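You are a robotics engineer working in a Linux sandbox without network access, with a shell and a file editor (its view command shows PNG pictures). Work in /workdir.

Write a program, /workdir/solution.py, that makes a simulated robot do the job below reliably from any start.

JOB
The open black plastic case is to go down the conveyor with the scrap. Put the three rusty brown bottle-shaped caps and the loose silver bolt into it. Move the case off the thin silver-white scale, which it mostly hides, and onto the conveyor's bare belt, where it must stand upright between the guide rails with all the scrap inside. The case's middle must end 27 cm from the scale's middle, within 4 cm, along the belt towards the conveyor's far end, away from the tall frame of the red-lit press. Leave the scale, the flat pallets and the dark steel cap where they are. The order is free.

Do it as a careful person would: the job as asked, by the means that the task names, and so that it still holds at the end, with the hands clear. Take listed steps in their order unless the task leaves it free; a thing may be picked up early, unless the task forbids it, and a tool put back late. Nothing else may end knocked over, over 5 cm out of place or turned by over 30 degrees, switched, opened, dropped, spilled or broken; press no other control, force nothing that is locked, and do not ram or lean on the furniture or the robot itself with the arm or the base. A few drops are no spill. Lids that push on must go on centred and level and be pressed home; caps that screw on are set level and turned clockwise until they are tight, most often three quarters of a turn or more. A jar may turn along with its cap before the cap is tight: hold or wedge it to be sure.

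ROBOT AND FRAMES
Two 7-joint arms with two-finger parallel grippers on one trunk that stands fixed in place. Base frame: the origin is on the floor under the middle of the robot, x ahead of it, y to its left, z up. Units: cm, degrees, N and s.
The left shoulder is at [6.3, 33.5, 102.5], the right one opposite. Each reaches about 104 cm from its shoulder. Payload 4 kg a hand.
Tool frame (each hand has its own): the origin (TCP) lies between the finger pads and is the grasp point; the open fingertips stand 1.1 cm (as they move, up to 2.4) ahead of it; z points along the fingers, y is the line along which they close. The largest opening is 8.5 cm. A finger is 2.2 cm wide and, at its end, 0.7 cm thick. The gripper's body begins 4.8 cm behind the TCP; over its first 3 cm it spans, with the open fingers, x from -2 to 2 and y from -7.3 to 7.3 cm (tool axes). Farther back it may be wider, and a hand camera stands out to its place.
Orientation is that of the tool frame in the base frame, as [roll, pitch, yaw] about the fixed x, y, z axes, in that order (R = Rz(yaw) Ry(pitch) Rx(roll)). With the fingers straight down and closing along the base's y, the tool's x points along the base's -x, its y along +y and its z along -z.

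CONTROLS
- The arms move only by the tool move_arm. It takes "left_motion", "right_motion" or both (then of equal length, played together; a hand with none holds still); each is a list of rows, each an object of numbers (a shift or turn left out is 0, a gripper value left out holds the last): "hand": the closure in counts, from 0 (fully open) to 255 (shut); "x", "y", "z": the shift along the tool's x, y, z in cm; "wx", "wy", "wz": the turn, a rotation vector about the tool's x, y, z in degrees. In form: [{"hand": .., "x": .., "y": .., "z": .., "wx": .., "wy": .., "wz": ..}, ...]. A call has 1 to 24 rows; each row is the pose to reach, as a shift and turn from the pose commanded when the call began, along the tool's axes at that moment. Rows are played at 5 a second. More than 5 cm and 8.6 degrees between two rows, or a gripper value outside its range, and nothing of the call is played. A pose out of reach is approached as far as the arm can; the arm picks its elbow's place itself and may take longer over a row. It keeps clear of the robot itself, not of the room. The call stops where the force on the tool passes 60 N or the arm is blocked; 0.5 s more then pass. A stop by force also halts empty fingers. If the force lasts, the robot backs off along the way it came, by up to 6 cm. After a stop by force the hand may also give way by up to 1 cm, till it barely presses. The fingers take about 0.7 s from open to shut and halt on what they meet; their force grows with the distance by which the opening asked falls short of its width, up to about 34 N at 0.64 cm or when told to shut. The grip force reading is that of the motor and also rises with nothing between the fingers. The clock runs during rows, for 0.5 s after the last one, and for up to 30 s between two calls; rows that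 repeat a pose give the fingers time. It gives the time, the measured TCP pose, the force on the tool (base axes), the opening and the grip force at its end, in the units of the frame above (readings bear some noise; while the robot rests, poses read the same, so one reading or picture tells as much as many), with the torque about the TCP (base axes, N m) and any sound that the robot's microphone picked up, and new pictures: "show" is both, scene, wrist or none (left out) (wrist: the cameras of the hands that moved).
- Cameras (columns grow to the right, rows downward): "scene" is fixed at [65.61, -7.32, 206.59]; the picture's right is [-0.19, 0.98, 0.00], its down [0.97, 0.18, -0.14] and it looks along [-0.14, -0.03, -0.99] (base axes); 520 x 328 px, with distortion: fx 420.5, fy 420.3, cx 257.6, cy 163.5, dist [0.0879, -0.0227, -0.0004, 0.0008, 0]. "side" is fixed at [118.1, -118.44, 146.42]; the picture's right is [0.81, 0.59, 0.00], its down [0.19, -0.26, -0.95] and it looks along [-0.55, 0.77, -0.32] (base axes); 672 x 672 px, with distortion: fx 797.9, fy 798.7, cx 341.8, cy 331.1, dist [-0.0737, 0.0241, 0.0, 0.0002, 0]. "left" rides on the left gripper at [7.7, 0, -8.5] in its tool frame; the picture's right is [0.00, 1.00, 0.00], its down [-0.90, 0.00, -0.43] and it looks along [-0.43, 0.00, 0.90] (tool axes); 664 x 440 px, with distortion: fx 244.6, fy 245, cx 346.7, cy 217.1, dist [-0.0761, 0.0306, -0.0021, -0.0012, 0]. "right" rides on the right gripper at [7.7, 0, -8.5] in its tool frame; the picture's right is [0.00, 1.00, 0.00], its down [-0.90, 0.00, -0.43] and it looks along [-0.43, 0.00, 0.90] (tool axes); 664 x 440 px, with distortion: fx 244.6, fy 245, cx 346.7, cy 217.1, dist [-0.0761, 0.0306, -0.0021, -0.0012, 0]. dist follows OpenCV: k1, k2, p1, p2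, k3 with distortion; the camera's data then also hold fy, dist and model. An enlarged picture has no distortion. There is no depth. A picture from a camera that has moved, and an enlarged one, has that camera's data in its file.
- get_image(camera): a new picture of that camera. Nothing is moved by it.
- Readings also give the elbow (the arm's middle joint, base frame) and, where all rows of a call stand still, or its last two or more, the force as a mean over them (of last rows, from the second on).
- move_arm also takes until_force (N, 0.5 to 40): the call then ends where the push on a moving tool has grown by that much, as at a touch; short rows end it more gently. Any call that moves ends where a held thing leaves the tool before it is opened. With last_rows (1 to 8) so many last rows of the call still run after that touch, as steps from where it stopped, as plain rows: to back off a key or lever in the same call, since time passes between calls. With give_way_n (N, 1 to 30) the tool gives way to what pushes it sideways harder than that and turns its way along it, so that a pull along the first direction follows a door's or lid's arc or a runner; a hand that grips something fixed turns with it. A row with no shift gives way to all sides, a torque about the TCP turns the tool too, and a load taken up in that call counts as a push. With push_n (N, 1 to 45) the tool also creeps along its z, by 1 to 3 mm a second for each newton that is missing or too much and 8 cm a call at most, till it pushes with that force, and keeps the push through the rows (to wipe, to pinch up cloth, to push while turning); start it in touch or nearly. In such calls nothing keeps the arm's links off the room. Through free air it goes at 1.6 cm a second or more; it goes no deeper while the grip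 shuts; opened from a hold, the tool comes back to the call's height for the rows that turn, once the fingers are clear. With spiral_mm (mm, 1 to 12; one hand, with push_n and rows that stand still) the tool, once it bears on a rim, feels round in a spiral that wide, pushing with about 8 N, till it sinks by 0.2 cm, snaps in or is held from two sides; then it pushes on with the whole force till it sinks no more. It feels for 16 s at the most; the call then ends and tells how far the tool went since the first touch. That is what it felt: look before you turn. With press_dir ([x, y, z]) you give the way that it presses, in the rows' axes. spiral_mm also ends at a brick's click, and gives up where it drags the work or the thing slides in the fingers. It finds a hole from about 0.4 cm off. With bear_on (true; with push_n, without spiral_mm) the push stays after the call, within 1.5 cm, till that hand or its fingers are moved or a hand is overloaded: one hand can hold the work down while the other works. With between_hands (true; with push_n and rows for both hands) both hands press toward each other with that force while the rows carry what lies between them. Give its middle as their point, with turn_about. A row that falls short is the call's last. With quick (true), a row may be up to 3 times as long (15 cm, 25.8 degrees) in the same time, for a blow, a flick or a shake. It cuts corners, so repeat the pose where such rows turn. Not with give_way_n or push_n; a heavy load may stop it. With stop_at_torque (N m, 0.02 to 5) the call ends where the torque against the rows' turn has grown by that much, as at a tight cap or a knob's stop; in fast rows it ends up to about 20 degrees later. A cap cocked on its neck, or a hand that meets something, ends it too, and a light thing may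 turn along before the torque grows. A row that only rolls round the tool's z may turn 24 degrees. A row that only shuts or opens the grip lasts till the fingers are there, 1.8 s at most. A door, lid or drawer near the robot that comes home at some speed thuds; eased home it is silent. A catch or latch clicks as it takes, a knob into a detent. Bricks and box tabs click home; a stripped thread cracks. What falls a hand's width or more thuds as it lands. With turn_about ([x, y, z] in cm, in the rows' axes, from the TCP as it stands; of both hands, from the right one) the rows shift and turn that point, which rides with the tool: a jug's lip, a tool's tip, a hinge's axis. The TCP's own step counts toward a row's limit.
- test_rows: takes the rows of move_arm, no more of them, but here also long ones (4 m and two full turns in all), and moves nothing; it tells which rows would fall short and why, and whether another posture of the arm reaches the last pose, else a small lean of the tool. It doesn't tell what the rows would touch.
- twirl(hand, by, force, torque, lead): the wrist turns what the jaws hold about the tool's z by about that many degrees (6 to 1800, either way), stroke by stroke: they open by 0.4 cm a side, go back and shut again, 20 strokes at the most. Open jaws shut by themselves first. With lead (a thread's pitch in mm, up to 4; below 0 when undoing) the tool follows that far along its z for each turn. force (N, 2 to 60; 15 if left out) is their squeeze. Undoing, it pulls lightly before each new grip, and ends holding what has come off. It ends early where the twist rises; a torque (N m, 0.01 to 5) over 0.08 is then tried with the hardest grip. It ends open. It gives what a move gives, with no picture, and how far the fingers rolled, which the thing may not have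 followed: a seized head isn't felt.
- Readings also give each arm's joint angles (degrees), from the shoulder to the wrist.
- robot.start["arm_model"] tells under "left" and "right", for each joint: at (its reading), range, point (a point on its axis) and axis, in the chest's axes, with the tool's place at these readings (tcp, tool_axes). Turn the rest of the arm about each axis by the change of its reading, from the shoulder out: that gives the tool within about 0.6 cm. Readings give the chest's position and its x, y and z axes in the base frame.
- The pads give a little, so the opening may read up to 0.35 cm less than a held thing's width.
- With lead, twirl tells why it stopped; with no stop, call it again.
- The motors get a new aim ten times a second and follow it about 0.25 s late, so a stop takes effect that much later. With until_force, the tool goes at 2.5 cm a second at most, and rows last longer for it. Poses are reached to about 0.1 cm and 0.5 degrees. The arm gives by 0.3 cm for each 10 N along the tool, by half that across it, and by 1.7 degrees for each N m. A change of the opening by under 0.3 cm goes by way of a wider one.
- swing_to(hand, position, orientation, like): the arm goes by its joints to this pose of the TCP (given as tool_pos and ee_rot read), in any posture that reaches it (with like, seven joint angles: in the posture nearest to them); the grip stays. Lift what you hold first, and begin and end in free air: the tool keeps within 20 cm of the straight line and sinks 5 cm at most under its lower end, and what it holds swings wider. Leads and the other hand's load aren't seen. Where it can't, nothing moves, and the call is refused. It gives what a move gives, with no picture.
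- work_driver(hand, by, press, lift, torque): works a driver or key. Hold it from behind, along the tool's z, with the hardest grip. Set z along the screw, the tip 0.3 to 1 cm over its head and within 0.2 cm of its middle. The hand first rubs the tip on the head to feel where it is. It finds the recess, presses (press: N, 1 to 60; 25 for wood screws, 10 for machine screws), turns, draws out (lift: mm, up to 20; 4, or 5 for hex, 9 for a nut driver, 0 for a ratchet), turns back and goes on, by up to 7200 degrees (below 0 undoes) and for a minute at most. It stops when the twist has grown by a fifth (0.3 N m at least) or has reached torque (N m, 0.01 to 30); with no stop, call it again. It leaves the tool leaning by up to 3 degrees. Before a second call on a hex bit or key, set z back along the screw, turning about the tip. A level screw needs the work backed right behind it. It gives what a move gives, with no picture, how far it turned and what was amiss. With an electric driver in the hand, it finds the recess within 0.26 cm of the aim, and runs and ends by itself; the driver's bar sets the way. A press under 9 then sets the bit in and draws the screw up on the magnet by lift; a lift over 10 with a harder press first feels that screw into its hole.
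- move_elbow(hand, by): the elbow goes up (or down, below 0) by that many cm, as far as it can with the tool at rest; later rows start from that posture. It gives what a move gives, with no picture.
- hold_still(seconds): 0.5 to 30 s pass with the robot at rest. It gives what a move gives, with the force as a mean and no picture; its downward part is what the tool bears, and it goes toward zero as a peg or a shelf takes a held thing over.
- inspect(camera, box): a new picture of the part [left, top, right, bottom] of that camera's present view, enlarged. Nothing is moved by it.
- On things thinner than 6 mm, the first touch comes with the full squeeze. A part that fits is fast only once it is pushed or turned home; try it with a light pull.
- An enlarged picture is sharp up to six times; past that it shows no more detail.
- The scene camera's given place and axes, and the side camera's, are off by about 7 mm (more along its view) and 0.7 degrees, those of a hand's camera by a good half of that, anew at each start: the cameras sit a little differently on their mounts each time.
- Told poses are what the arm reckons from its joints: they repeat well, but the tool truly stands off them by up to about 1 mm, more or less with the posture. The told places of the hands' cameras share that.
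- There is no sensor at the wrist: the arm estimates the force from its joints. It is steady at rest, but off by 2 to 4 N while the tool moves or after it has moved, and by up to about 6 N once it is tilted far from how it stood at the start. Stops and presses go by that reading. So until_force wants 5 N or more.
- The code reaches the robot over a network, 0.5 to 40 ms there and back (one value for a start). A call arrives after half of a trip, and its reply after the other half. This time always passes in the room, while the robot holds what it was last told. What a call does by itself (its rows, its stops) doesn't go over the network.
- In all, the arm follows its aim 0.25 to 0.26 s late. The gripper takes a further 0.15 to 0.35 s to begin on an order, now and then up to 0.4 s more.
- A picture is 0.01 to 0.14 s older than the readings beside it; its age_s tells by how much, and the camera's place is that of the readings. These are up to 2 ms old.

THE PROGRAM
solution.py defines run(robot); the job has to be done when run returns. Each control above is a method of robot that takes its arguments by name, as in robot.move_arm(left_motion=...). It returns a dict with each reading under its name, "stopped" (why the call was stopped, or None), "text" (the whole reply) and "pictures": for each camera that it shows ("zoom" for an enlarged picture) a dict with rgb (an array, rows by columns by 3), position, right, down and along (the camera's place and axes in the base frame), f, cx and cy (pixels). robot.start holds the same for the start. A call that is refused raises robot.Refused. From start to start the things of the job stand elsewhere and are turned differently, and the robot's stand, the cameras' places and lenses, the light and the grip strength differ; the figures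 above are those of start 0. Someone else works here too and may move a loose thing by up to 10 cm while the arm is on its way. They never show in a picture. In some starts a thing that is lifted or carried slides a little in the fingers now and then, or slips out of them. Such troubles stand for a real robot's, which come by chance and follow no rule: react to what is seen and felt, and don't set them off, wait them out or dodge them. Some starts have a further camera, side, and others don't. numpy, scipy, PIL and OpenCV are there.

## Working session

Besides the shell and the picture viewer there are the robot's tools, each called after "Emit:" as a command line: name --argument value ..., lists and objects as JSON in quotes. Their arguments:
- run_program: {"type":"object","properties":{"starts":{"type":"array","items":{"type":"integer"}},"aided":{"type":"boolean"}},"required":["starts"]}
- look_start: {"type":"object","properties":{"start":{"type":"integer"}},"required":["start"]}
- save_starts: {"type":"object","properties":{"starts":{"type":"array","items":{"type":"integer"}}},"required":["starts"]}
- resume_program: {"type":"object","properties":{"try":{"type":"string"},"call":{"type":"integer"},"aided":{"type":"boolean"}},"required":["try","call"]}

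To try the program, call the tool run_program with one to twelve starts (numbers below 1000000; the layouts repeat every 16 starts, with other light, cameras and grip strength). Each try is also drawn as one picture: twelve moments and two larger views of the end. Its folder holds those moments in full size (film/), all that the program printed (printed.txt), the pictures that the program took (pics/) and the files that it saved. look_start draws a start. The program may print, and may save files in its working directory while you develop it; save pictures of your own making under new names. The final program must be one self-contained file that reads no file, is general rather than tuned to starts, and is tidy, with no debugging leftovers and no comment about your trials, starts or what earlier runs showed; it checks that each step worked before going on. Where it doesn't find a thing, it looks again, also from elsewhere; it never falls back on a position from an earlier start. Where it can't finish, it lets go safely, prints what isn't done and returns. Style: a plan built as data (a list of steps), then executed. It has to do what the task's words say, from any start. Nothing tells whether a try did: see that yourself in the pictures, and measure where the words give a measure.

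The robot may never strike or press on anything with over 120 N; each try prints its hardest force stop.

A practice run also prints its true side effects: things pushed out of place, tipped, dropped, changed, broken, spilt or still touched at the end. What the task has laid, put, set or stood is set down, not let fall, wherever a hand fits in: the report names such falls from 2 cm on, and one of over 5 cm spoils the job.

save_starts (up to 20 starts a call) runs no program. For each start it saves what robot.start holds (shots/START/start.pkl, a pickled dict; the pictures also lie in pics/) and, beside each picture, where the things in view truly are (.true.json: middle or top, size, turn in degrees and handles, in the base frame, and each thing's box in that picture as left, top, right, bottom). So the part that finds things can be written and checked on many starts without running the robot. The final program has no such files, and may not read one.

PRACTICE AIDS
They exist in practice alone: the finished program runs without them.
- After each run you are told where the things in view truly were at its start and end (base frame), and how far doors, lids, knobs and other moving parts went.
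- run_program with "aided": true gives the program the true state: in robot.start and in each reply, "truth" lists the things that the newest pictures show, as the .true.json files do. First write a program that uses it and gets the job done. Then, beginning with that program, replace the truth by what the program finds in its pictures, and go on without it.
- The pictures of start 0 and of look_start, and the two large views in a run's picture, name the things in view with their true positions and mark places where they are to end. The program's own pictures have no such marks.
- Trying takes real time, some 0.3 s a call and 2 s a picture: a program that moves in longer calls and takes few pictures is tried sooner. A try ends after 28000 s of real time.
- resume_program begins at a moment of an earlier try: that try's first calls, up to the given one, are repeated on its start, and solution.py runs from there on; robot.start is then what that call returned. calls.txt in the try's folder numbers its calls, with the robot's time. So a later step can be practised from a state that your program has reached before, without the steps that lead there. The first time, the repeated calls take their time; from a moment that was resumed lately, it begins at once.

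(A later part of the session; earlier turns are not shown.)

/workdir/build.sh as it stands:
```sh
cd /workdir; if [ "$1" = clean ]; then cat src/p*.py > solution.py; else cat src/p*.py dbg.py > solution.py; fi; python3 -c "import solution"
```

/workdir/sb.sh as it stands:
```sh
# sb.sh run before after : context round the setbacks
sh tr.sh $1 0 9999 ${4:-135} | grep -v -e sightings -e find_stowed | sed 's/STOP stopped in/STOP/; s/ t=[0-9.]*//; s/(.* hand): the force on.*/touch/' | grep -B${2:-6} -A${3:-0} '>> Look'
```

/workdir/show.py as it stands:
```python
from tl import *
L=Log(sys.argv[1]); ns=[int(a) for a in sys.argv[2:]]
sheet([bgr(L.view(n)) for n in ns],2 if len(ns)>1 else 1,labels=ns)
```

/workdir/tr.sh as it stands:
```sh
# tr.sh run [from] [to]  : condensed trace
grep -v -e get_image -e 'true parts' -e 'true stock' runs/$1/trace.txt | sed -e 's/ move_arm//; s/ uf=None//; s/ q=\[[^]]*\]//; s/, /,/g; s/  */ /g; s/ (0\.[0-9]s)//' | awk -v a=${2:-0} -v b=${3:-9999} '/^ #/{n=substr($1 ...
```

Emit:
run_program --starts '[138,151,152,153,154,155]' --aided true

```text
start 138: the program ran to its end; ended at 295 s after 140 calls; force stops 0; side effects: none; picture: runs/019_start138/film.png
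truly, at the start (base frame, cm): rusty cap middle [62.5, -42.9, 87.4], turned 57.0 degrees; left reject bin middle [65.5, -26.5, 92.1], turned 0.0 degrees; rusty cap middle [71.7, 38.5, 89.4], turned -14.0 degrees; rusty cap middle [66.0, -5.1, 87.4], turned 112.0 degrees; bolt middle [56.9, 8.5, 84.4], turned -109.0 degrees; side conveyor middle [56.9, -6.3, 45.2], turned 0.0 degrees
truly, at the end (base frame, cm): rusty cap middle [68.4, 0.5, 87.8], turned 12.0 degrees; left reject bin middle [65.1, 2.6, 90.2], turned 1.0 degrees; rusty cap middle [69.2, 8.6, 87.8], turned 61.0 degrees; rusty cap middle [62.9, 6.5, 87.8], turned 142.0 degrees; bolt middle [62.3, -0.5, 84.8], turned -135.0 degrees; side conveyor middle [56.9, -6.3, 45.2], turned 0.0 degrees; stock steel cap middle [58.5, 54.4, 89.4], turned 0.0 degrees; conveyor pallet middle [64.0, 53.9, 86.2], turned 1.0 degrees; conveyor pallet middle [66.3, -57.9, 86.2], turned 1.0 degrees; conveyor pallet middle [64.4, 35.3, 86.2], turned 1.0 degrees; conveyor pallet middle [63.6, 72.6, 86.2], turned 1.0 degrees; parts scale middle [65.6, -23.7, 84.4], turned -180.0 degrees; conveyor pallet middle [66.7, -76.5, 86.2], turned 1.0 degrees
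truly, parts that move: parts scale tare button slides from 0 (shut) to 2 (open) mm: 1.9 at the start, -0 to 2 on the way, -0 at the end
Looking again: TEST drop in row 9 of 22, width 0.4
Done: the case stands at its goal with all the scrap in it.

start 151: the program ran to its end; ended at 310 s after 144 calls; force stops 0; side effects: none; picture: runs/019_start151/film.png
truly, at the start (base frame, cm): rusty cap middle [58.6, -50.4, 87.4], turned -75.0 degrees; left reject bin middle [65.5, -31.0, 92.1], turned 0.0 degrees; rusty cap middle [72.4, 30.8, 89.4], turned -46.0 degrees; rusty cap middle [72.9, -11.1, 87.4], turned 56.0 degrees; bolt middle [59.5, 16.8, 84.4], turned -68.0 degrees; side conveyor middle [56.9, -11.3, 45.2], turned 0.0 degrees; parts scale middle [65.5, -28.1, 84.4], turned 180.0 degrees
truly, at the end (base frame, cm): rusty cap middle [69.1, 4.4, 87.8], turned -45.0 degrees; left reject bin middle [65.1, -1.6, 90.2], turned 1.0 degrees; rusty cap middle [69.2, -5.8, 87.8], turned -107.0 degrees; rusty cap middle [62.3, -2.8, 87.8], turned 130.0 degrees; bolt middle [62.2, 5.1, 84.8], turned -46.0 degrees; side conveyor middle [56.9, -11.3, 45.2], turned 0.0 degrees; stock steel cap middle [58.5, 49.9, 89.4], turned 0.0 degrees; conveyor pallet middle [64.0, 49.4, 86.2], turned 1.0 degrees; conveyor pallet middle [66.3, -62.3, 86.2], turned 1.0 degrees; conveyor pallet middle [64.4, 30.8, 86.2], turned 1.0 degrees; conveyor pallet middle [63.6, 68.1, 86.2], turned 1.0 degrees; parts scale middle [65.5, -28.1, 84.4], turned -180.0 degrees; parts scale tare button middle [60.0, -19.5, 85.4], slid to -0.0 (shut 0.0, open 0.2)
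truly, parts that move: parts scale tare button slides from 0 (shut) to 2 (open) mm: 1.9 at the start, -0 to 2 on the way, -0 at the end
Looking again: TEST drop in row 9 of 22, width 0.41
Done: the case stands at its goal with all the scrap in it.

start 152: the program ran to its end; ended at 295 s after 138 calls; force stops 0; side effects: none; picture: runs/019_start152/film.png
truly, at the start (base frame, cm): rusty cap middle [82.7, 25.4, 87.4], turned 8.0 degrees; left reject bin middle [61.2, 31.4, 92.1], turned 45.0 degrees; rusty cap middle [19.7, 76.6, 89.4], turned -56.0 degrees; rusty cap middle [44.6, 62.6, 87.4], turned 47.0 degrees; bolt middle [53.5, 52.4, 84.4], turned -154.0 degrees; side conveyor middle [41.1, 39.3, 45.2], turned 45.0 degrees
truly, at the end (base frame, cm): rusty cap middle [34.0, 55.6, 87.8], turned 129.0 degrees; left reject bin middle [39.9, 51.7, 90.2], turned 46.0 degrees; rusty cap middle [39.3, 48.1, 87.8], turned -56.0 degrees; rusty cap middle [45.5, 55.8, 87.8], turned 47.0 degrees; bolt middle [38.5, 57.2, 84.8], turned 90.0 degrees; side conveyor middle [41.1, 39.3, 45.2], turned 45.0 degrees; parts scale tare button middle [49.2, 35.6, 85.4], slid to -0.0 (shut 0.0, open 0.2); parts scale middle [59.2, 33.4, 84.4], turned -135.0 degrees
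truly, parts that move: parts scale tare button slides from 0 (shut) to 2 (open) mm: 1.9 at the start, -0 to 2 on the way, -0 at the end
Looking again: TEST drop in row 9 of 22, width 0.4
Done: the case stands at its goal with all the scrap in it.

start 153: the program ran to its end; ended at 319 s after 144 calls; force stops 0; side effects: none; picture: runs/019_start153/film.png
truly, at the start (base frame, cm): rusty cap middle [73.5, -47.0, 87.4], turned 170.0 degrees; left reject bin middle [65.5, -27.2, 92.1], turned 0.0 degrees; rusty cap middle [67.0, 36.7, 89.4], turned -83.0 degrees; rusty cap middle [69.9, 7.2, 87.4], turned 113.0 degrees; bolt middle [58.0, -2.7, 84.4], turned 47.0 degrees; side conveyor middle [56.9, -6.3, 45.2], turned 0.0 degrees
truly, at the end (base frame, cm): rusty cap middle [69.2, 2.4, 87.8], turned 171.0 degrees; left reject bin middle [65.1, 2.3, 90.2], turned 1.0 degrees; rusty cap middle [65.1, 5.0, 87.8], turned -129.0 degrees; rusty cap middle [61.1, 8.1, 87.8], turned -143.0 degrees; bolt middle [61.6, -1.7, 84.8], turned 45.0 degrees; side conveyor middle [56.9, -6.3, 45.2], turned 0.0 degrees; stock steel cap middle [58.5, 53.8, 89.4], turned 0.0 degrees; conveyor pallet middle [64.0, 53.3, 86.2], turned 1.0 degrees; conveyor pallet middle [66.3, -58.5, 86.2], turned 1.0 degrees; conveyor pallet middle [64.4, 34.6, 86.2], turned 1.0 degrees; conveyor pallet middle [63.6, 71.9, 86.2], turned 1.0 degrees; parts scale middle [65.6, -24.3, 84.4], turned -180.0 degrees; conveyor pallet middle [66.7, -77.1, 86.2], turned 1.0 degrees
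truly, parts that move: parts scale tare button slides from 0 (shut) to 2 (open) mm: 1.9 at the start, -0 to 2 on the way, -0 at the end
Looking again: TEST drop in row 10 of 22, width 0.4
Done: the case stands at its goal with all the scrap in it.

start 154: the program ran to its end; ended at 301 s after 145 calls; force stops 0; side effects: none; picture: runs/019_start154/film.png
truly, at the start (base frame, cm): rusty cap middle [62.5, -42.9, 87.4], turned 57.0 degrees; left reject bin middle [65.5, -26.5, 92.1], turned 0.0 degrees; rusty cap middle [71.7, 38.5, 89.4], turned -14.0 degrees; rusty cap middle [66.0, -5.1, 87.4], turned 112.0 degrees; bolt middle [56.9, 8.5, 84.4], turned -109.0 degrees; side conveyor middle [56.9, -6.3, 45.2], turned 0.0 degrees
truly, at the end (base frame, cm): rusty cap middle [68.0, -0.2, 87.8], turned 79.0 degrees; left reject bin middle [65.0, 2.9, 90.2], turned 1.0 degrees; rusty cap middle [69.0, 8.9, 87.8], turned 10.0 degrees; rusty cap middle [63.2, 7.2, 87.8], turned 154.0 degrees; bolt middle [60.9, -0.4, 84.8], turned -135.0 degrees; side conveyor middle [56.9, -6.3, 45.2], turned 0.0 degrees; stock steel cap middle [58.5, 54.4, 89.4], turned 0.0 degrees; conveyor pallet middle [64.0, 53.9, 86.2], turned 1.0 degrees; conveyor pallet middle [66.3, -57.9, 86.2], turned 1.0 degrees; conveyor pallet middle [64.4, 35.3, 86.2], turned 1.0 degrees; conveyor pallet middle [63.6, 72.6, 86.2], turned 1.0 degrees; parts scale middle [65.6, -23.6, 84.4], turned -180.0 degrees; conveyor pallet middle [66.7, -76.5, 86.2], turned 1.0 degrees
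truly, parts that move: parts scale tare button slides from 0 (shut) to 2 (open) mm: 1.9 at the start, -0 to 2 on the way, -0 at the end
Looking again: TEST drop in row 8 of 22, width 0.41
Done: the case stands at its goal with all the scrap in it.

start 155: the program ran to its end; ended at 316 s after 142 calls; force stops 0; side effects: none; picture: runs/019_start155/film.png
truly, at the start (base frame, cm): rusty cap middle [59.7, -45.9, 87.4], turned -90.0 degrees; left reject bin middle [67.8, -24.9, 92.1], turned 0.0 degrees; rusty cap middle [59.5, 34.8, 89.4], turned 53.0 degrees; rusty cap middle [55.6, 14.3, 87.4], turned -19.0 degrees; bolt middle [74.1, 10.1, 84.4], turned 88.0 degrees; side conveyor middle [56.9, -1.3, 45.2], turned 0.0 degrees
truly, at the end (base frame, cm): rusty cap middle [73.2, 1.5, 87.8], turned -1.0 degrees; left reject bin middle [66.9, 4.5, 90.2], turned 1.0 degrees; rusty cap middle [69.9, 9.4, 87.8], turned 38.0 degrees; rusty cap middle [65.1, 2.4, 87.8], turned -79.0 degrees; bolt middle [63.8, 11.7, 84.8], turned 105.0 degrees; side conveyor middle [56.9, -1.3, 45.2], turned 0.0 degrees; stock steel cap middle [60.7, 56.0, 89.4], turned 0.0 degrees; conveyor pallet middle [66.2, 55.5, 86.2], turned 1.0 degrees; conveyor pallet middle [68.6, -56.2, 86.2], turned 1.0 degrees; conveyor pallet middle [66.6, 36.9, 86.2], turned 1.0 degrees; conveyor pallet middle [65.9, 74.2, 86.2], turned 1.0 degrees; conveyor pallet middle [69.0, -74.9, 86.2], turned 1.0 degrees; parts scale middle [67.8, -22.0, 84.4], turned -180.0 degrees
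truly, parts that move: parts scale tare button slides from 0 (shut) to 2 (open) mm: 1.9 at the start, -0 to 2 on the way, -0 at the end
Looking again: TEST drop in row 9 of 22, width 0.4
Done: the case stands at its goal with all the scrap in it.
```

```bash
cd /workdir && rm -rf runs/019*/pics; python3 show.py 018_start147 136 142; sh build.sh; cat fault.py >> solution.py; echo "_KIND='part'" >> solution.py
```

```text
(no output)
```

View /workdir/v/a.png

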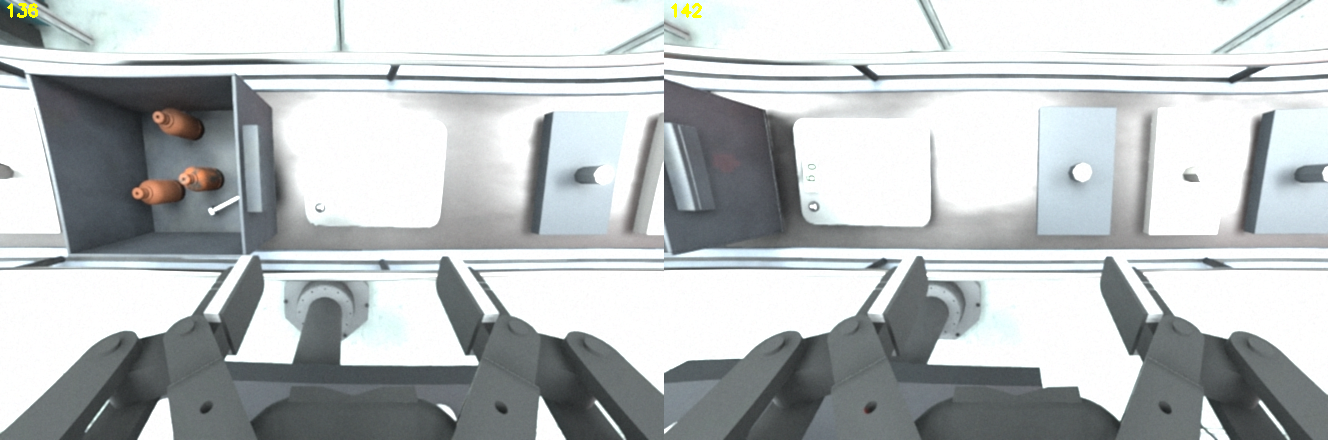

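Emit:
run_program --starts '[156,157,158,159,160,161,162,163,168]' --aided true

```text
start 156: the program ran to its end; ended at 354 s after 152 calls; force stops 0; side effects: bolt was dropped, not set down; bolt was let fall 18 cm into its place; picture: runs/020_start156/film.png
truly, at the start (base frame, cm): rusty cap middle [57.9, -35.9, 87.4], turned 82.0 degrees; left reject bin middle [68.4, -19.9, 92.1], turned 0.0 degrees; rusty cap middle [59.3, 41.9, 89.4], turned 123.0 degrees; rusty cap middle [68.2, 23.7, 87.4], turned 5.0 degrees; bolt middle [66.3, 11.4, 84.4], turned -176.0 degrees; side conveyor middle [56.9, 3.7, 45.2], turned 0.0 degrees
truly, at the end (base frame, cm): rusty cap middle [71.9, 13.5, 87.8], turned -143.0 degrees; left reject bin middle [66.9, 9.5, 90.2], turned 1.0 degrees; rusty cap middle [65.1, 7.3, 87.8], turned 64.0 degrees; rusty cap middle [63.9, 15.2, 87.8], turned 66.0 degrees; bolt middle [62.6, 19.4, 84.5], turned 9.0 degrees; side conveyor middle [56.9, 3.7, 45.2], turned 0.0 degrees; stock steel cap middle [61.4, 61.0, 89.4], turned 0.0 degrees; conveyor pallet middle [67.3, 41.9, 86.2], turned 1.0 degrees; conveyor pallet middle [69.3, -51.2, 86.2], turned 1.0 degrees; conveyor pallet middle [66.9, 60.5, 86.2], turned 1.0 degrees; conveyor pallet middle [69.7, -69.9, 86.2], turned 1.0 degrees; conveyor pallet middle [66.5, 79.2, 86.2], turned 1.0 degrees
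truly, parts that move: parts scale tare button slides from 0 (shut) to 2 (open) mm: 1.9 at the start, -0 to 2 on the way, -0 at the end
Looking again: TEST drop in row 5 of 13, width 0.96
Looking again: TEST drop in row 13 of 15, width 0.99
Done: the case stands at its goal with all the scrap in it.

start 157: the program ran to its end; ended at 328 s after 147 calls; force stops 0; side effects: cap rusty was dropped, not set down; rusty cap was let fall 18 cm into its place; picture: runs/020_start157/film.png
truly, at the start (base frame, cm): rusty cap middle [60.5, -50.4, 87.4], turned 167.0 degrees; left reject bin middle [65.5, -31.9, 92.1], turned 0.0 degrees; rusty cap middle [68.9, 33.6, 89.4], turned -61.0 degrees; rusty cap middle [57.9, -3.9, 87.4], turned 95.0 degrees; bolt middle [73.4, -3.0, 84.4], turned 100.0 degrees; side conveyor middle [56.9, -11.3, 45.2], turned 0.0 degrees
truly, at the end (base frame, cm): rusty cap middle [68.4, -5.6, 87.8], turned -173.0 degrees; left reject bin middle [65.2, -2.5, 90.2], turned 1.0 degrees; rusty cap middle [64.3, 0.3, 87.8], turned -106.0 degrees; rusty cap middle [62.1, 6.3, 87.8], turned 89.0 degrees; bolt middle [62.1, -6.7, 84.4], turned -133.0 degrees; side conveyor middle [56.9, -11.3, 45.2], turned 0.0 degrees; stock steel cap middle [58.5, 49.1, 89.4], turned 0.0 degrees; conveyor pallet middle [64.0, 48.6, 86.2], turned 1.0 degrees; conveyor pallet middle [66.3, -63.2, 86.2], turned 1.0 degrees; conveyor pallet middle [63.6, 67.2, 86.2], turned 1.0 degrees; conveyor pallet middle [64.4, 29.9, 86.2], turned 1.0 degrees; parts scale middle [65.5, -29.0, 84.4], turned 180.0 degrees; parts scale tare button middle [60.0, -20.4, 85.4], slid to -0.0 (shut 0.0, open 0.2)
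truly, parts that move: parts scale tare button slides from 0 (shut) to 2 (open) mm: 1.9 at the start, -0 to 2 on the way, -0 at the end
Looking again: TEST drop in row 14 of 18, width 0.96
Looking again: TEST drop in row 17 of 20, width 3.69
Done: the case stands at its goal with all the scrap in it.

start 158: the program ran to its end; ended at 356 s after 169 calls; force stops 0; side effects: none; picture: runs/020_start158/film.png
truly, at the start (base frame, cm): rusty cap middle [69.4, -45.4, 87.4], turned -91.0 degrees; left reject bin middle [65.5, -29.4, 92.1], turned 0.0 degrees; rusty cap middle [71.8, 32.4, 89.4], turned 64.0 degrees; rusty cap middle [57.6, -2.3, 87.4], turned -162.0 degrees; bolt middle [61.2, -7.3, 84.4], turned 10.0 degrees; side conveyor middle [56.9, -1.3, 45.2], turned 0.0 degrees; parts scale middle [65.5, -26.5, 84.4], turned 180.0 degrees
truly, at the end (base frame, cm): rusty cap middle [69.8, 3.4, 85.7], turned -134.0 degrees; left reject bin middle [65.1, 0.0, 90.2], turned 1.0 degrees; rusty cap middle [69.1, -4.2, 87.8], turned 100.0 degrees; rusty cap middle [62.1, 3.8, 87.8], turned -178.0 degrees; bolt middle [62.5, -3.0, 84.8], turned 45.0 degrees; side conveyor middle [56.9, -1.3, 45.2], turned 0.0 degrees; stock steel cap middle [58.5, 51.6, 89.4], turned 0.0 degrees; conveyor pallet middle [64.0, 51.1, 86.2], turned 1.0 degrees; conveyor pallet middle [66.3, -60.7, 86.2], turned 1.0 degrees; conveyor pallet middle [64.4, 32.4, 86.2], turned 1.0 degrees; conveyor pallet middle [63.6, 69.7, 86.2], turned 1.0 degrees; parts scale middle [65.5, -26.5, 84.4], turned -180.0 degrees; parts scale tare button middle [60.0, -17.9, 85.4], slid to -0.0 (shut 0.0, open 0.2); conveyor pallet middle [66.7, -79.3, 86.2], turned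 1.0 degrees
truly, parts that move: parts scale tare button slides from 0 (shut) to 2 (open) mm: 1.9 at the start, -0 to 2 on the way, -0 at the end
Looking again: TEST drop in row 6 of 14, width 3.51
Looking again: TEST drop in row 9 of 12, width 3.51
Done: the case stands at its goal with all the scrap in it.

start 159: the program ran to its end; ended at 322 s after 147 calls; force stops 0; side effects: cap rusty was dropped, not set down; rusty cap was let fall 21 cm into its place; picture: runs/020_start159/film.png
truly, at the start (base frame, cm): rusty cap middle [57.3, -48.7, 87.4], turned 72.0 degrees; left reject bin middle [65.5, -28.7, 92.1], turned 0.0 degrees; rusty cap middle [59.8, 36.2, 89.4], turned 59.0 degrees; rusty cap middle [57.1, 1.7, 87.4], turned 83.0 degrees; bolt middle [60.3, 19.1, 84.4], turned 57.0 degrees; side conveyor middle [56.9, -1.3, 45.2], turned 0.0 degrees; parts scale middle [65.5, -25.8, 84.4], turned 180.0 degrees
truly, at the end (base frame, cm): rusty cap middle [69.2, 6.7, 87.8], turned 102.0 degrees; left reject bin middle [65.1, 0.6, 90.2], turned 1.0 degrees; rusty cap middle [69.4, -3.4, 87.8], turned 89.0 degrees; rusty cap middle [60.4, -4.2, 85.7], turned 101.0 degrees; bolt middle [63.5, 3.5, 84.8], turned 108.0 degrees; side conveyor middle [56.9, -1.3, 45.2], turned 0.0 degrees; stock steel cap middle [58.5, 52.2, 89.4], turned 0.0 degrees; conveyor pallet middle [64.0, 51.7, 86.2], turned 1.0 degrees; conveyor pallet middle [66.3, -60.1, 86.2], turned 1.0 degrees; conveyor pallet middle [64.4, 33.1, 86.2], turned 1.0 degrees; conveyor pallet middle [63.6, 70.3, 86.2], turned 1.0 degrees; parts scale middle [65.5, -25.8, 84.4], turned 180.0 degrees; parts scale tare button middle [60.0, -17.2, 85.4],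 slid to -0.0 (shut 0.0, open 0.2); conveyor pallet middle [66.7, -78.7, 86.2], turned 1.0 degrees
truly, parts that move: parts scale tare button slides from 0 (shut) to 2 (open) mm: 1.9 at the start, -0 to 2 on the way, -0 at the end
Looking again: TEST drop in row 6 of 13, width 0.96
Looking again: TEST drop in row 9 of 15, width 3.68
Done: the case stands at its goal with all the scrap in it.

start 160: the program ran to its end; ended at 433 s after 203 calls; force stops 0; side effects: none; picture: runs/020_start160/film.png
truly, at the start (base frame, cm): rusty cap middle [59.9, -37.0, 87.4], turned -58.0 degrees; left reject bin middle [68.3, -19.9, 92.1], turned 0.0 degrees; rusty cap middle [62.8, 40.3, 89.4], turned 75.0 degrees; rusty cap middle [68.8, 24.5, 87.4], turned -128.0 degrees; bolt middle [59.4, 31.9, 84.4], turned 164.0 degrees; side conveyor middle [56.9, 3.7, 45.2], turned 0.0 degrees
truly, at the end (base frame, cm): rusty cap middle [71.9, 9.5, 87.8], turned -118.0 degrees; left reject bin middle [66.9, 9.4, 90.2], turned 2.0 degrees; rusty cap middle [68.1, 3.1, 87.8], turned 20.0 degrees; rusty cap middle [63.8, 16.2, 87.8], turned -69.0 degrees; bolt middle [63.9, 7.2, 84.8], turned 151.0 degrees; side conveyor middle [56.9, 3.7, 45.2], turned 0.0 degrees; stock steel cap middle [61.3, 61.0, 89.4], turned 0.0 degrees; conveyor pallet middle [67.2, 41.9, 86.2], turned 1.0 degrees; conveyor pallet middle [69.1, -51.2, 86.2], turned 1.0 degrees; conveyor pallet middle [66.8, 60.5, 86.2], turned 1.0 degrees; conveyor pallet middle [69.5, -69.9, 86.2], turned 1.0 degrees; conveyor pallet middle [66.4, 79.2, 86.2], turned 1.0 degrees
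truly, parts that move: parts scale tare button slides from 0 (shut) to 2 (open) mm: 1.9 at the start, -0 to 2 on the way, -0 at the end
Looking again: the fingers didn't get hold of the bolt
Looking again: TEST drop in row 6 of 19, width 3.6
Looking again: TEST drop in row 8 of 14, width 3.64
Done: the case stands at its goal with all the scrap in it.

start 161: the program ran to its end; ended at 411 s after 192 calls; force stops 0; side effects: none; picture: runs/020_start161/film.png
truly, at the start (base frame, cm): rusty cap middle [62.9, -36.6, 87.4], turned -61.0 degrees; left reject bin middle [65.5, -20.3, 92.1], turned 0.0 degrees; rusty cap middle [60.6, 45.5, 89.4], turned 156.0 degrees; rusty cap middle [64.1, 26.1, 87.4], turned -177.0 degrees; bolt middle [60.0, 5.8, 84.4], turned -164.0 degrees; side conveyor middle [56.9, -1.3, 45.2], turned 0.0 degrees
truly, at the end (base frame, cm): rusty cap middle [64.3, 14.6, 87.8], turned -91.0 degrees; left reject bin middle [65.0, 8.7, 90.2], turned 1.0 degrees; rusty cap middle [72.1, 11.9, 87.8], turned 171.0 degrees; rusty cap middle [67.2, 4.6, 87.8], turned -147.0 degrees; bolt middle [60.8, 4.2, 84.5], turned -129.0 degrees; side conveyor middle [56.9, -1.3, 45.2], turned 0.0 degrees; stock steel cap middle [58.5, 60.7, 89.4], turned 0.0 degrees; conveyor pallet middle [66.3, -51.6, 86.2], turned 1.0 degrees; conveyor pallet middle [64.4, 41.6, 86.2], turned 1.0 degrees; conveyor pallet middle [64.0, 60.2, 86.2], turned 1.0 degrees; conveyor pallet middle [66.7, -70.2, 86.2], turned 1.0 degrees; conveyor pallet middle [63.6, 78.8, 86.2], turned 1.0 degrees
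truly, parts that move: parts scale tare button slides from 0 (shut) to 2 (open) mm: 1.9 at the start, -0 to 2 on the way, -0 at the end
Looking again: TEST drop in row 8 of 20, width 0.96
Looking again: TEST drop in row 3 of 14, width 1.01
Done: the case stands at its goal with all the scrap in it.

start 162: the program ran to its end; ended at 945 s after 468 calls; force stops 0; side effects: none; picture: runs/020_start162/film.png
truly, at the start (base frame, cm): rusty cap middle [57.9, -39.5, 87.4], turned -14.0 degrees; left reject bin middle [65.5, -21.8, 92.1], turned 0.0 degrees; rusty cap middle [72.8, 38.9, 89.4], turned 6.0 degrees; rusty cap middle [65.0, 14.0, 87.4], turned -171.0 degrees; bolt middle [59.4, 25.2, 84.4], turned 167.0 degrees; side conveyor middle [56.9, -1.3, 45.2], turned 0.0 degrees
truly, at the end (base frame, cm): rusty cap middle [65.2, 13.6, 87.8], turned 10.0 degrees; left reject bin middle [65.0, 7.6, 90.2], turned 1.0 degrees; rusty cap middle [71.8, 10.8, 87.8], turned -24.0 degrees; rusty cap middle [62.0, 5.5, 87.8], turned 158.0 degrees; bolt middle [60.9, 12.6, 84.4], turned -58.0 degrees; side conveyor middle [56.9, -1.3, 45.2], turned 0.0 degrees; stock steel cap middle [58.5, 59.1, 89.4], turned 0.0 degrees; conveyor pallet middle [66.3, -53.1, 86.2], turned 1.0 degrees; conveyor pallet middle [64.4, 40.0, 86.2], turned 1.0 degrees; conveyor pallet middle [64.0, 58.6, 86.2], turned 1.0 degrees; conveyor pallet middle [66.7, -71.8, 86.2], turned 1.0 degrees; conveyor pallet middle [63.6, 77.3, 86.2], turned 1.0 degrees; parts scale middle [65.5, -18.9, 84.4], turned 180.0 degrees
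truly, parts that move: parts scale tare button slides from 0 (shut) to 2 (open) mm: 1.9 at the start, -0 to 2 on the way, -0 at the end
Looking again: the fingers didn't get hold of the bolt
Looking again: the bolt is seen in another place at every look
Looking again: the bolt is seen in another place at every look
Looking again: the bolt is seen in another place at every look
Looking again: the bolt is seen in another place at every look
Looking again: the bolt is seen in another place at every look
Looking again: the bolt is seen in another place at every look
Looking again: TEST drop in row 13 of 17, width 0.96
Looking again: TEST drop in row 11 of 19, width 3.64
Looking again: the bolt slipped from the fingers
Done: the case stands at its goal with all the scrap in it.

start 163: the program ran to its end; ended at 425 s after 190 calls; force stops 0; side effects: none; picture: runs/020_start163/film.png
truly, at the start (base frame, cm): rusty cap middle [58.6, -35.8, 87.4], turned -162.0 degrees; left reject bin middle [65.5, -16.4, 92.1], turned 0.0 degrees; rusty cap middle [72.5, 46.5, 89.4], turned -105.0 degrees; rusty cap middle [74.3, 13.2, 87.4], turned 42.0 degrees; bolt middle [53.6, -2.1, 84.4], turned -92.0 degrees; side conveyor middle [56.9, 3.7, 45.2], turned 0.0 degrees
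truly, at the end (base frame, cm): rusty cap middle [64.1, 12.7, 87.8], turned -147.0 degrees; left reject bin middle [65.0, 12.8, 90.2], turned 1.0 degrees; rusty cap middle [72.1, 15.8, 87.8], turned 14.0 degrees; rusty cap middle [62.9, 19.6, 87.8], turned 95.0 degrees; bolt middle [60.1, 10.5, 84.8], turned -63.0 degrees; side conveyor middle [56.9, 3.7, 45.2], turned 0.0 degrees; stock steel cap middle [58.5, 64.5, 89.4], turned 0.0 degrees; conveyor pallet middle [64.4, 45.4, 86.2], turned 1.0 degrees; conveyor pallet middle [66.3, -47.7, 86.2], turned 1.0 degrees; conveyor pallet middle [64.0, 64.0, 86.2], turned 1.0 degrees; conveyor pallet middle [66.7, -66.4, 86.2], turned 1.0 degrees
truly, parts that move: parts scale tare button slides from 0 (shut) to 2 (open) mm: 1.9 at the start, -0 to 2 on the way, -0 at the end
Looking again: TEST drop in row 13 of 21, width 3.64
Looking again: TEST drop in row 9 of 21, width 3.67
Done: the case stands at its goal with all the scrap in it.

start 168: the program ran to its end; ended at 328 s after 159 calls; force stops 0; side effects: bolt was dropped, not set down; bolt was let fall 16 cm into its place; picture: runs/020_start168/film.png
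truly, at the start (base frame, cm): rusty cap middle [82.7, 25.4, 87.4], turned 8.0 degrees; left reject bin middle [61.2, 31.4, 92.1], turned 45.0 degrees; rusty cap middle [19.7, 76.6, 89.4], turned -56.0 degrees; rusty cap middle [44.6, 62.6, 87.4], turned 47.0 degrees; bolt middle [53.5, 52.4, 84.4], turned -154.0 degrees; side conveyor middle [41.1, 39.3, 45.2], turned 45.0 degrees
truly, at the end (base frame, cm): rusty cap middle [42.1, 46.6, 87.8], turned -85.0 degrees; left reject bin middle [39.9, 51.6, 90.2], turned 46.0 degrees; rusty cap middle [36.5, 53.5, 87.8], turned -71.0 degrees; rusty cap middle [45.0, 56.6, 87.8], turned 40.0 degrees; bolt middle [42.2, 51.8, 84.6], turned -179.0 degrees; side conveyor middle [41.1, 39.3, 45.2], turned 45.0 degrees; parts scale tare button middle [49.2, 35.6, 85.4], slid to -0.0 (shut 0.0, open 0.2); parts scale middle [59.2, 33.4, 84.4], turned -135.0 degrees
truly, parts that move: parts scale tare button slides from 0 (shut) to 2 (open) mm: 1.9 at the start, -0 to 2 on the way, -0 at the end
Looking again: TEST drop in row 6 of 14, width 0.96
Looking again: TEST drop in row 2 of 12, width 3.52
Looking again: stopped in row 9 (left hand): the held thing left the tool; the commanded pose is now the measured one
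Done: the case stands at its goal with all the scrap in it.
```

```bash
cd /workdir && rm -rf runs/020*/pics; sh tr.sh 020_start162 0 90 200 | sed 's/ t=[0-9.]*//; s/ F=\[[^]]*\]//' | grep -A42 -m1 '>> Look' | grep -v -e find_stowed -e best_case; grep 'true bolt' runs/020_start162/trace.txt | head -3; echo ==== 168;  sh sb.sh 020_start168 14 1 170 | tail -17
```

```text
>> Looking again: the fingers didn't get hold of the bolt
 #25 right rows=2 p=[58.42,24.98,94.47] w=4.8/0.0 
 #26 right rows=5 p=[58.46,25.08,103.81] w=4.8/0.1 
 #27 right rows=2 p=[58.46,25.08,103.81] w=8.48/0.0 
 #28 right rows=13 p=[59.74,-20.93,114.16] w=8.48/0.0 
 locate CASE_INSIDE [ 65.49 -20.86 85.3 ] -0.2 score 0.84
 #30 right rows=7 p=[60.38,-43.99,114.37] w=8.48/0.0 
 #32 right rows=13 p=[59.55,2.08,113.85] w=8.48/0.1 
 #34 right rows=14 p=[54.94,-49.12,115.2] w=8.48/0.1 
 #35 left rows=7 p=[58.97,29.07,114.15] w=8.52/0.1 
 bolt_sightings [(0.92,'bolt_[55.8 20.4 83.5]177'),(0.8,'bolt_[55.8 20.2 83.5]173'),(0.22,'bolt_[ 72.4 -64.3 83.5]177'),(0.16,'bolt_[61.2 55.3 85.5]85')]
 take_stock loose ['cap|[ 57.8 -39.4 83.5]31','cap|[65. 14.2 83.5]-1','cap|[73.2 38.9 85.5]7','bolt_[55.8 20.4 83.5]177'] stowed [] others ['cap|[58.8 59.1 85.5]50'] pallets [[64.6,40.0],[66.5,-71.7],
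 make_plan (2.2s) [('stow','bolt_[55.8 20.4 83.5]177'),('stow','cap|[65. 14.2 83.5]-1'),('move case',None),('stow','cap|[73.2 38.9 85.5]7'),('stow','cap|[ 57.8 -39.4 83.5]31')]
 #37 left rows=7 p=[54.93,49.13,115.48] w=8.52/0.0 
 #38 right rows=18 p=[55.12,-14.2,109.29] w=8.48/0.0 
 #39 right rows=17 p=[55.29,20.47,103.92] w=8.48/0.2 
 bolt_sightings [(0.4,'bolt_[56. 20. 83.5]173')]
 sight True bolt_[56. 20. 83.5]173
 #41 right rows=2 p=[55.26,20.47,104.02] w=3.64/0.0 
 #42 right rows=12 uf=7.0 p=[55.36,20.22,98.07] w=3.64/0.0 
 #43 right rows=11 uf=7.0 p=[55.41,20.02,92.87] w=3.64/0.1 
 bolt_sightings [(0.39,'bolt_[57.6 20. 83.5]173')]
 sight True bolt_[57.6 20. 83.5]173
 #45 right rows=4 p=[56.97,20.21,103.78] w=3.64/0.0 
 #46 right rows=2 p=[56.99,20.2,103.78] w=8.52/0.1 
 bolt_sightings [(0.38,'bolt_[55.8 20. 83.5]173')]
 sight True bolt_[55.8 20. 83.5]173
 #48 right rows=4 p=[55.49,19.76,103.86] w=8.52/0.1 
 bolt_sightings [(0.5,'bolt_[55.8 20. 83.5]173')]
 sight True bolt_[55.8 20. 83.5]173
 #50 right rows=2 p=[55.51,19.74,103.81] w=3.64/0.1 
 #51 right rows=22 uf=7.0 p=[55.6,19.7,92.91] w=3.64/0.1 
 bolt_sightings [(0.56,'bolt_[56.6 20.2 83.5]177')]
 sight True bolt_[56.6 20.2 83.5]177
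 #53 right rows=6 p=[56.08,20.27,103.83] w=3.64/0.1 
 #54 right rows=2 p=[56.01,20.35,103.86] w=8.52/0.0 
 bolt_sightings [(0.37,'bolt_[55.8 20. 83.5]169')]
 sight True bolt_[55.8 20. 83.5]169
 #56 right rows=4 p=[55.39,19.77,103.78] w=8.52/0.0 
 bolt_sightings [(0.46,'bolt_[55.8 20. 83.5]173')]
 sight True bolt_[55.8 20. 83.5]173
      true bolt [59.4, 25.2, 84.4] 167.0 0
      true bolt [55.9, 20.3, 84.4] 174.0 0
      true bolt [55.9, 20.3, 84.4] -179.0 2
==== 168
--
 best_case_grip left [ 67.73 38.9 96.1 -45.15 -0. 0. ] 0.00
 make_plan (1.1s) [('stow','cap|[44. 60.7 83.5]-7'),('move case',None),('stow','cap|[82.9 25.5 83.5]-7'),('stow','cap|[19.6 76.6 85.5]4')]
 #54 left rows=7 p=[43.93,60.61,103.88] F=[-0.2,-1.0,1.2] w=8.52/0.1 
 sight True cap|[44. 60.5 83.5]-7
 #56 left rows=2 p=[43.99,60.54,103.77] F=[-0.7,-0.9,1.5] w=6.64/0.1 
 #57 left rows=21 uf=7.0 p=[43.92,60.52,93.62] F=[-0.3,-0.8,0.1] w=6.64/0.0 
 sight True cap|[44. 60.6 83.5]17
 reach_for left [44. 60.53 87.18 76.09 10. 0. ] open 6.6 cost 0.91
 #59 left rows=17 uf=7.0 p=[44.02,60.51,87.21] F=[-1.3,-0.4,0.7] w=6.64/0.0 
 #60 left rows=2 p=[44.03,60.52,87.24] F=[-1.3,-0.3,0.1] w=3.52/32.0 
 #61 left rows=4 p=[43.98,60.52,90.7] F=[-0.4,-1.2,-2.8] w=3.52/31.6 
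 true rusty cap [44.0,60.7,90.9] 40.0 0
 #62 left rows=21 p=[46.65,49.22,93.43] F=[-0.6,0.3,-0.3] w=0.0/25.1 STOP row 9 (left hand): the held thing left the tool; the commanded pose is now th
 true rusty cap [44.0,56.4,87.4] 52.0 0
>> Looking again: stopped in row 9 (left hand): the held thing left the tool; the commanded pose is now the measured one
 #63 left rows=2 p=[46.63,49.23,93.38] F=[-0.9,0.4,-0.1] w=2.0/0.1 
```

```bash
cd /workdir; sh sb.sh 020_start168 5 8 150 | grep -e 'true bolt' -e '>>' -e STOP | head -8; grep 'true bolt' runs/020_start168/trace.txt | head -6; python3 show.py 020_start162 40 44 52 36
```

```text
 true bolt [53.5,52.4,87.9] -155.0 1
 true bolt [52.2,43.3,103.8] 164.0 2
 #24 left rows=14 p=[55.79,40.28,110.19] F=[-0.6,-1.1,-1.0] w=3.52/0.1 STOP TEST drop in row 6 of 14,width 0.96 
 true bolt [63.5,31.5,86.4] 180.0 60
>> Looking again: TEST drop in row 6 of 14,width 0.96
 #42 left rows=12 p=[43.39,60.03,95.11] F=[0.1,0.0,0.2] w=6.08/0.1 STOP TEST drop in row 2 of 12,width 3.52 
>> Looking again: TEST drop in row 2 of 12,width 3.52
 #62 left rows=21 p=[46.65,49.22,93.43] F=[-0.6,0.3,-0.3] w=0.0/25.1 STOP row 9 (left hand): the held thing left the tool; the comm
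      true bolt [53.5, 52.4, 84.4] -154.0 0
      true bolt [53.5, 52.4, 84.4] -155.0 1
      true bolt [53.5, 52.4, 87.9] -155.0 1
      true bolt [52.2, 43.3, 103.8] 164.0 2
      true bolt [63.5, 31.5, 86.4] 180.0 60
      true bolt [63.0, 31.3, 87.7] -180.0 61
```

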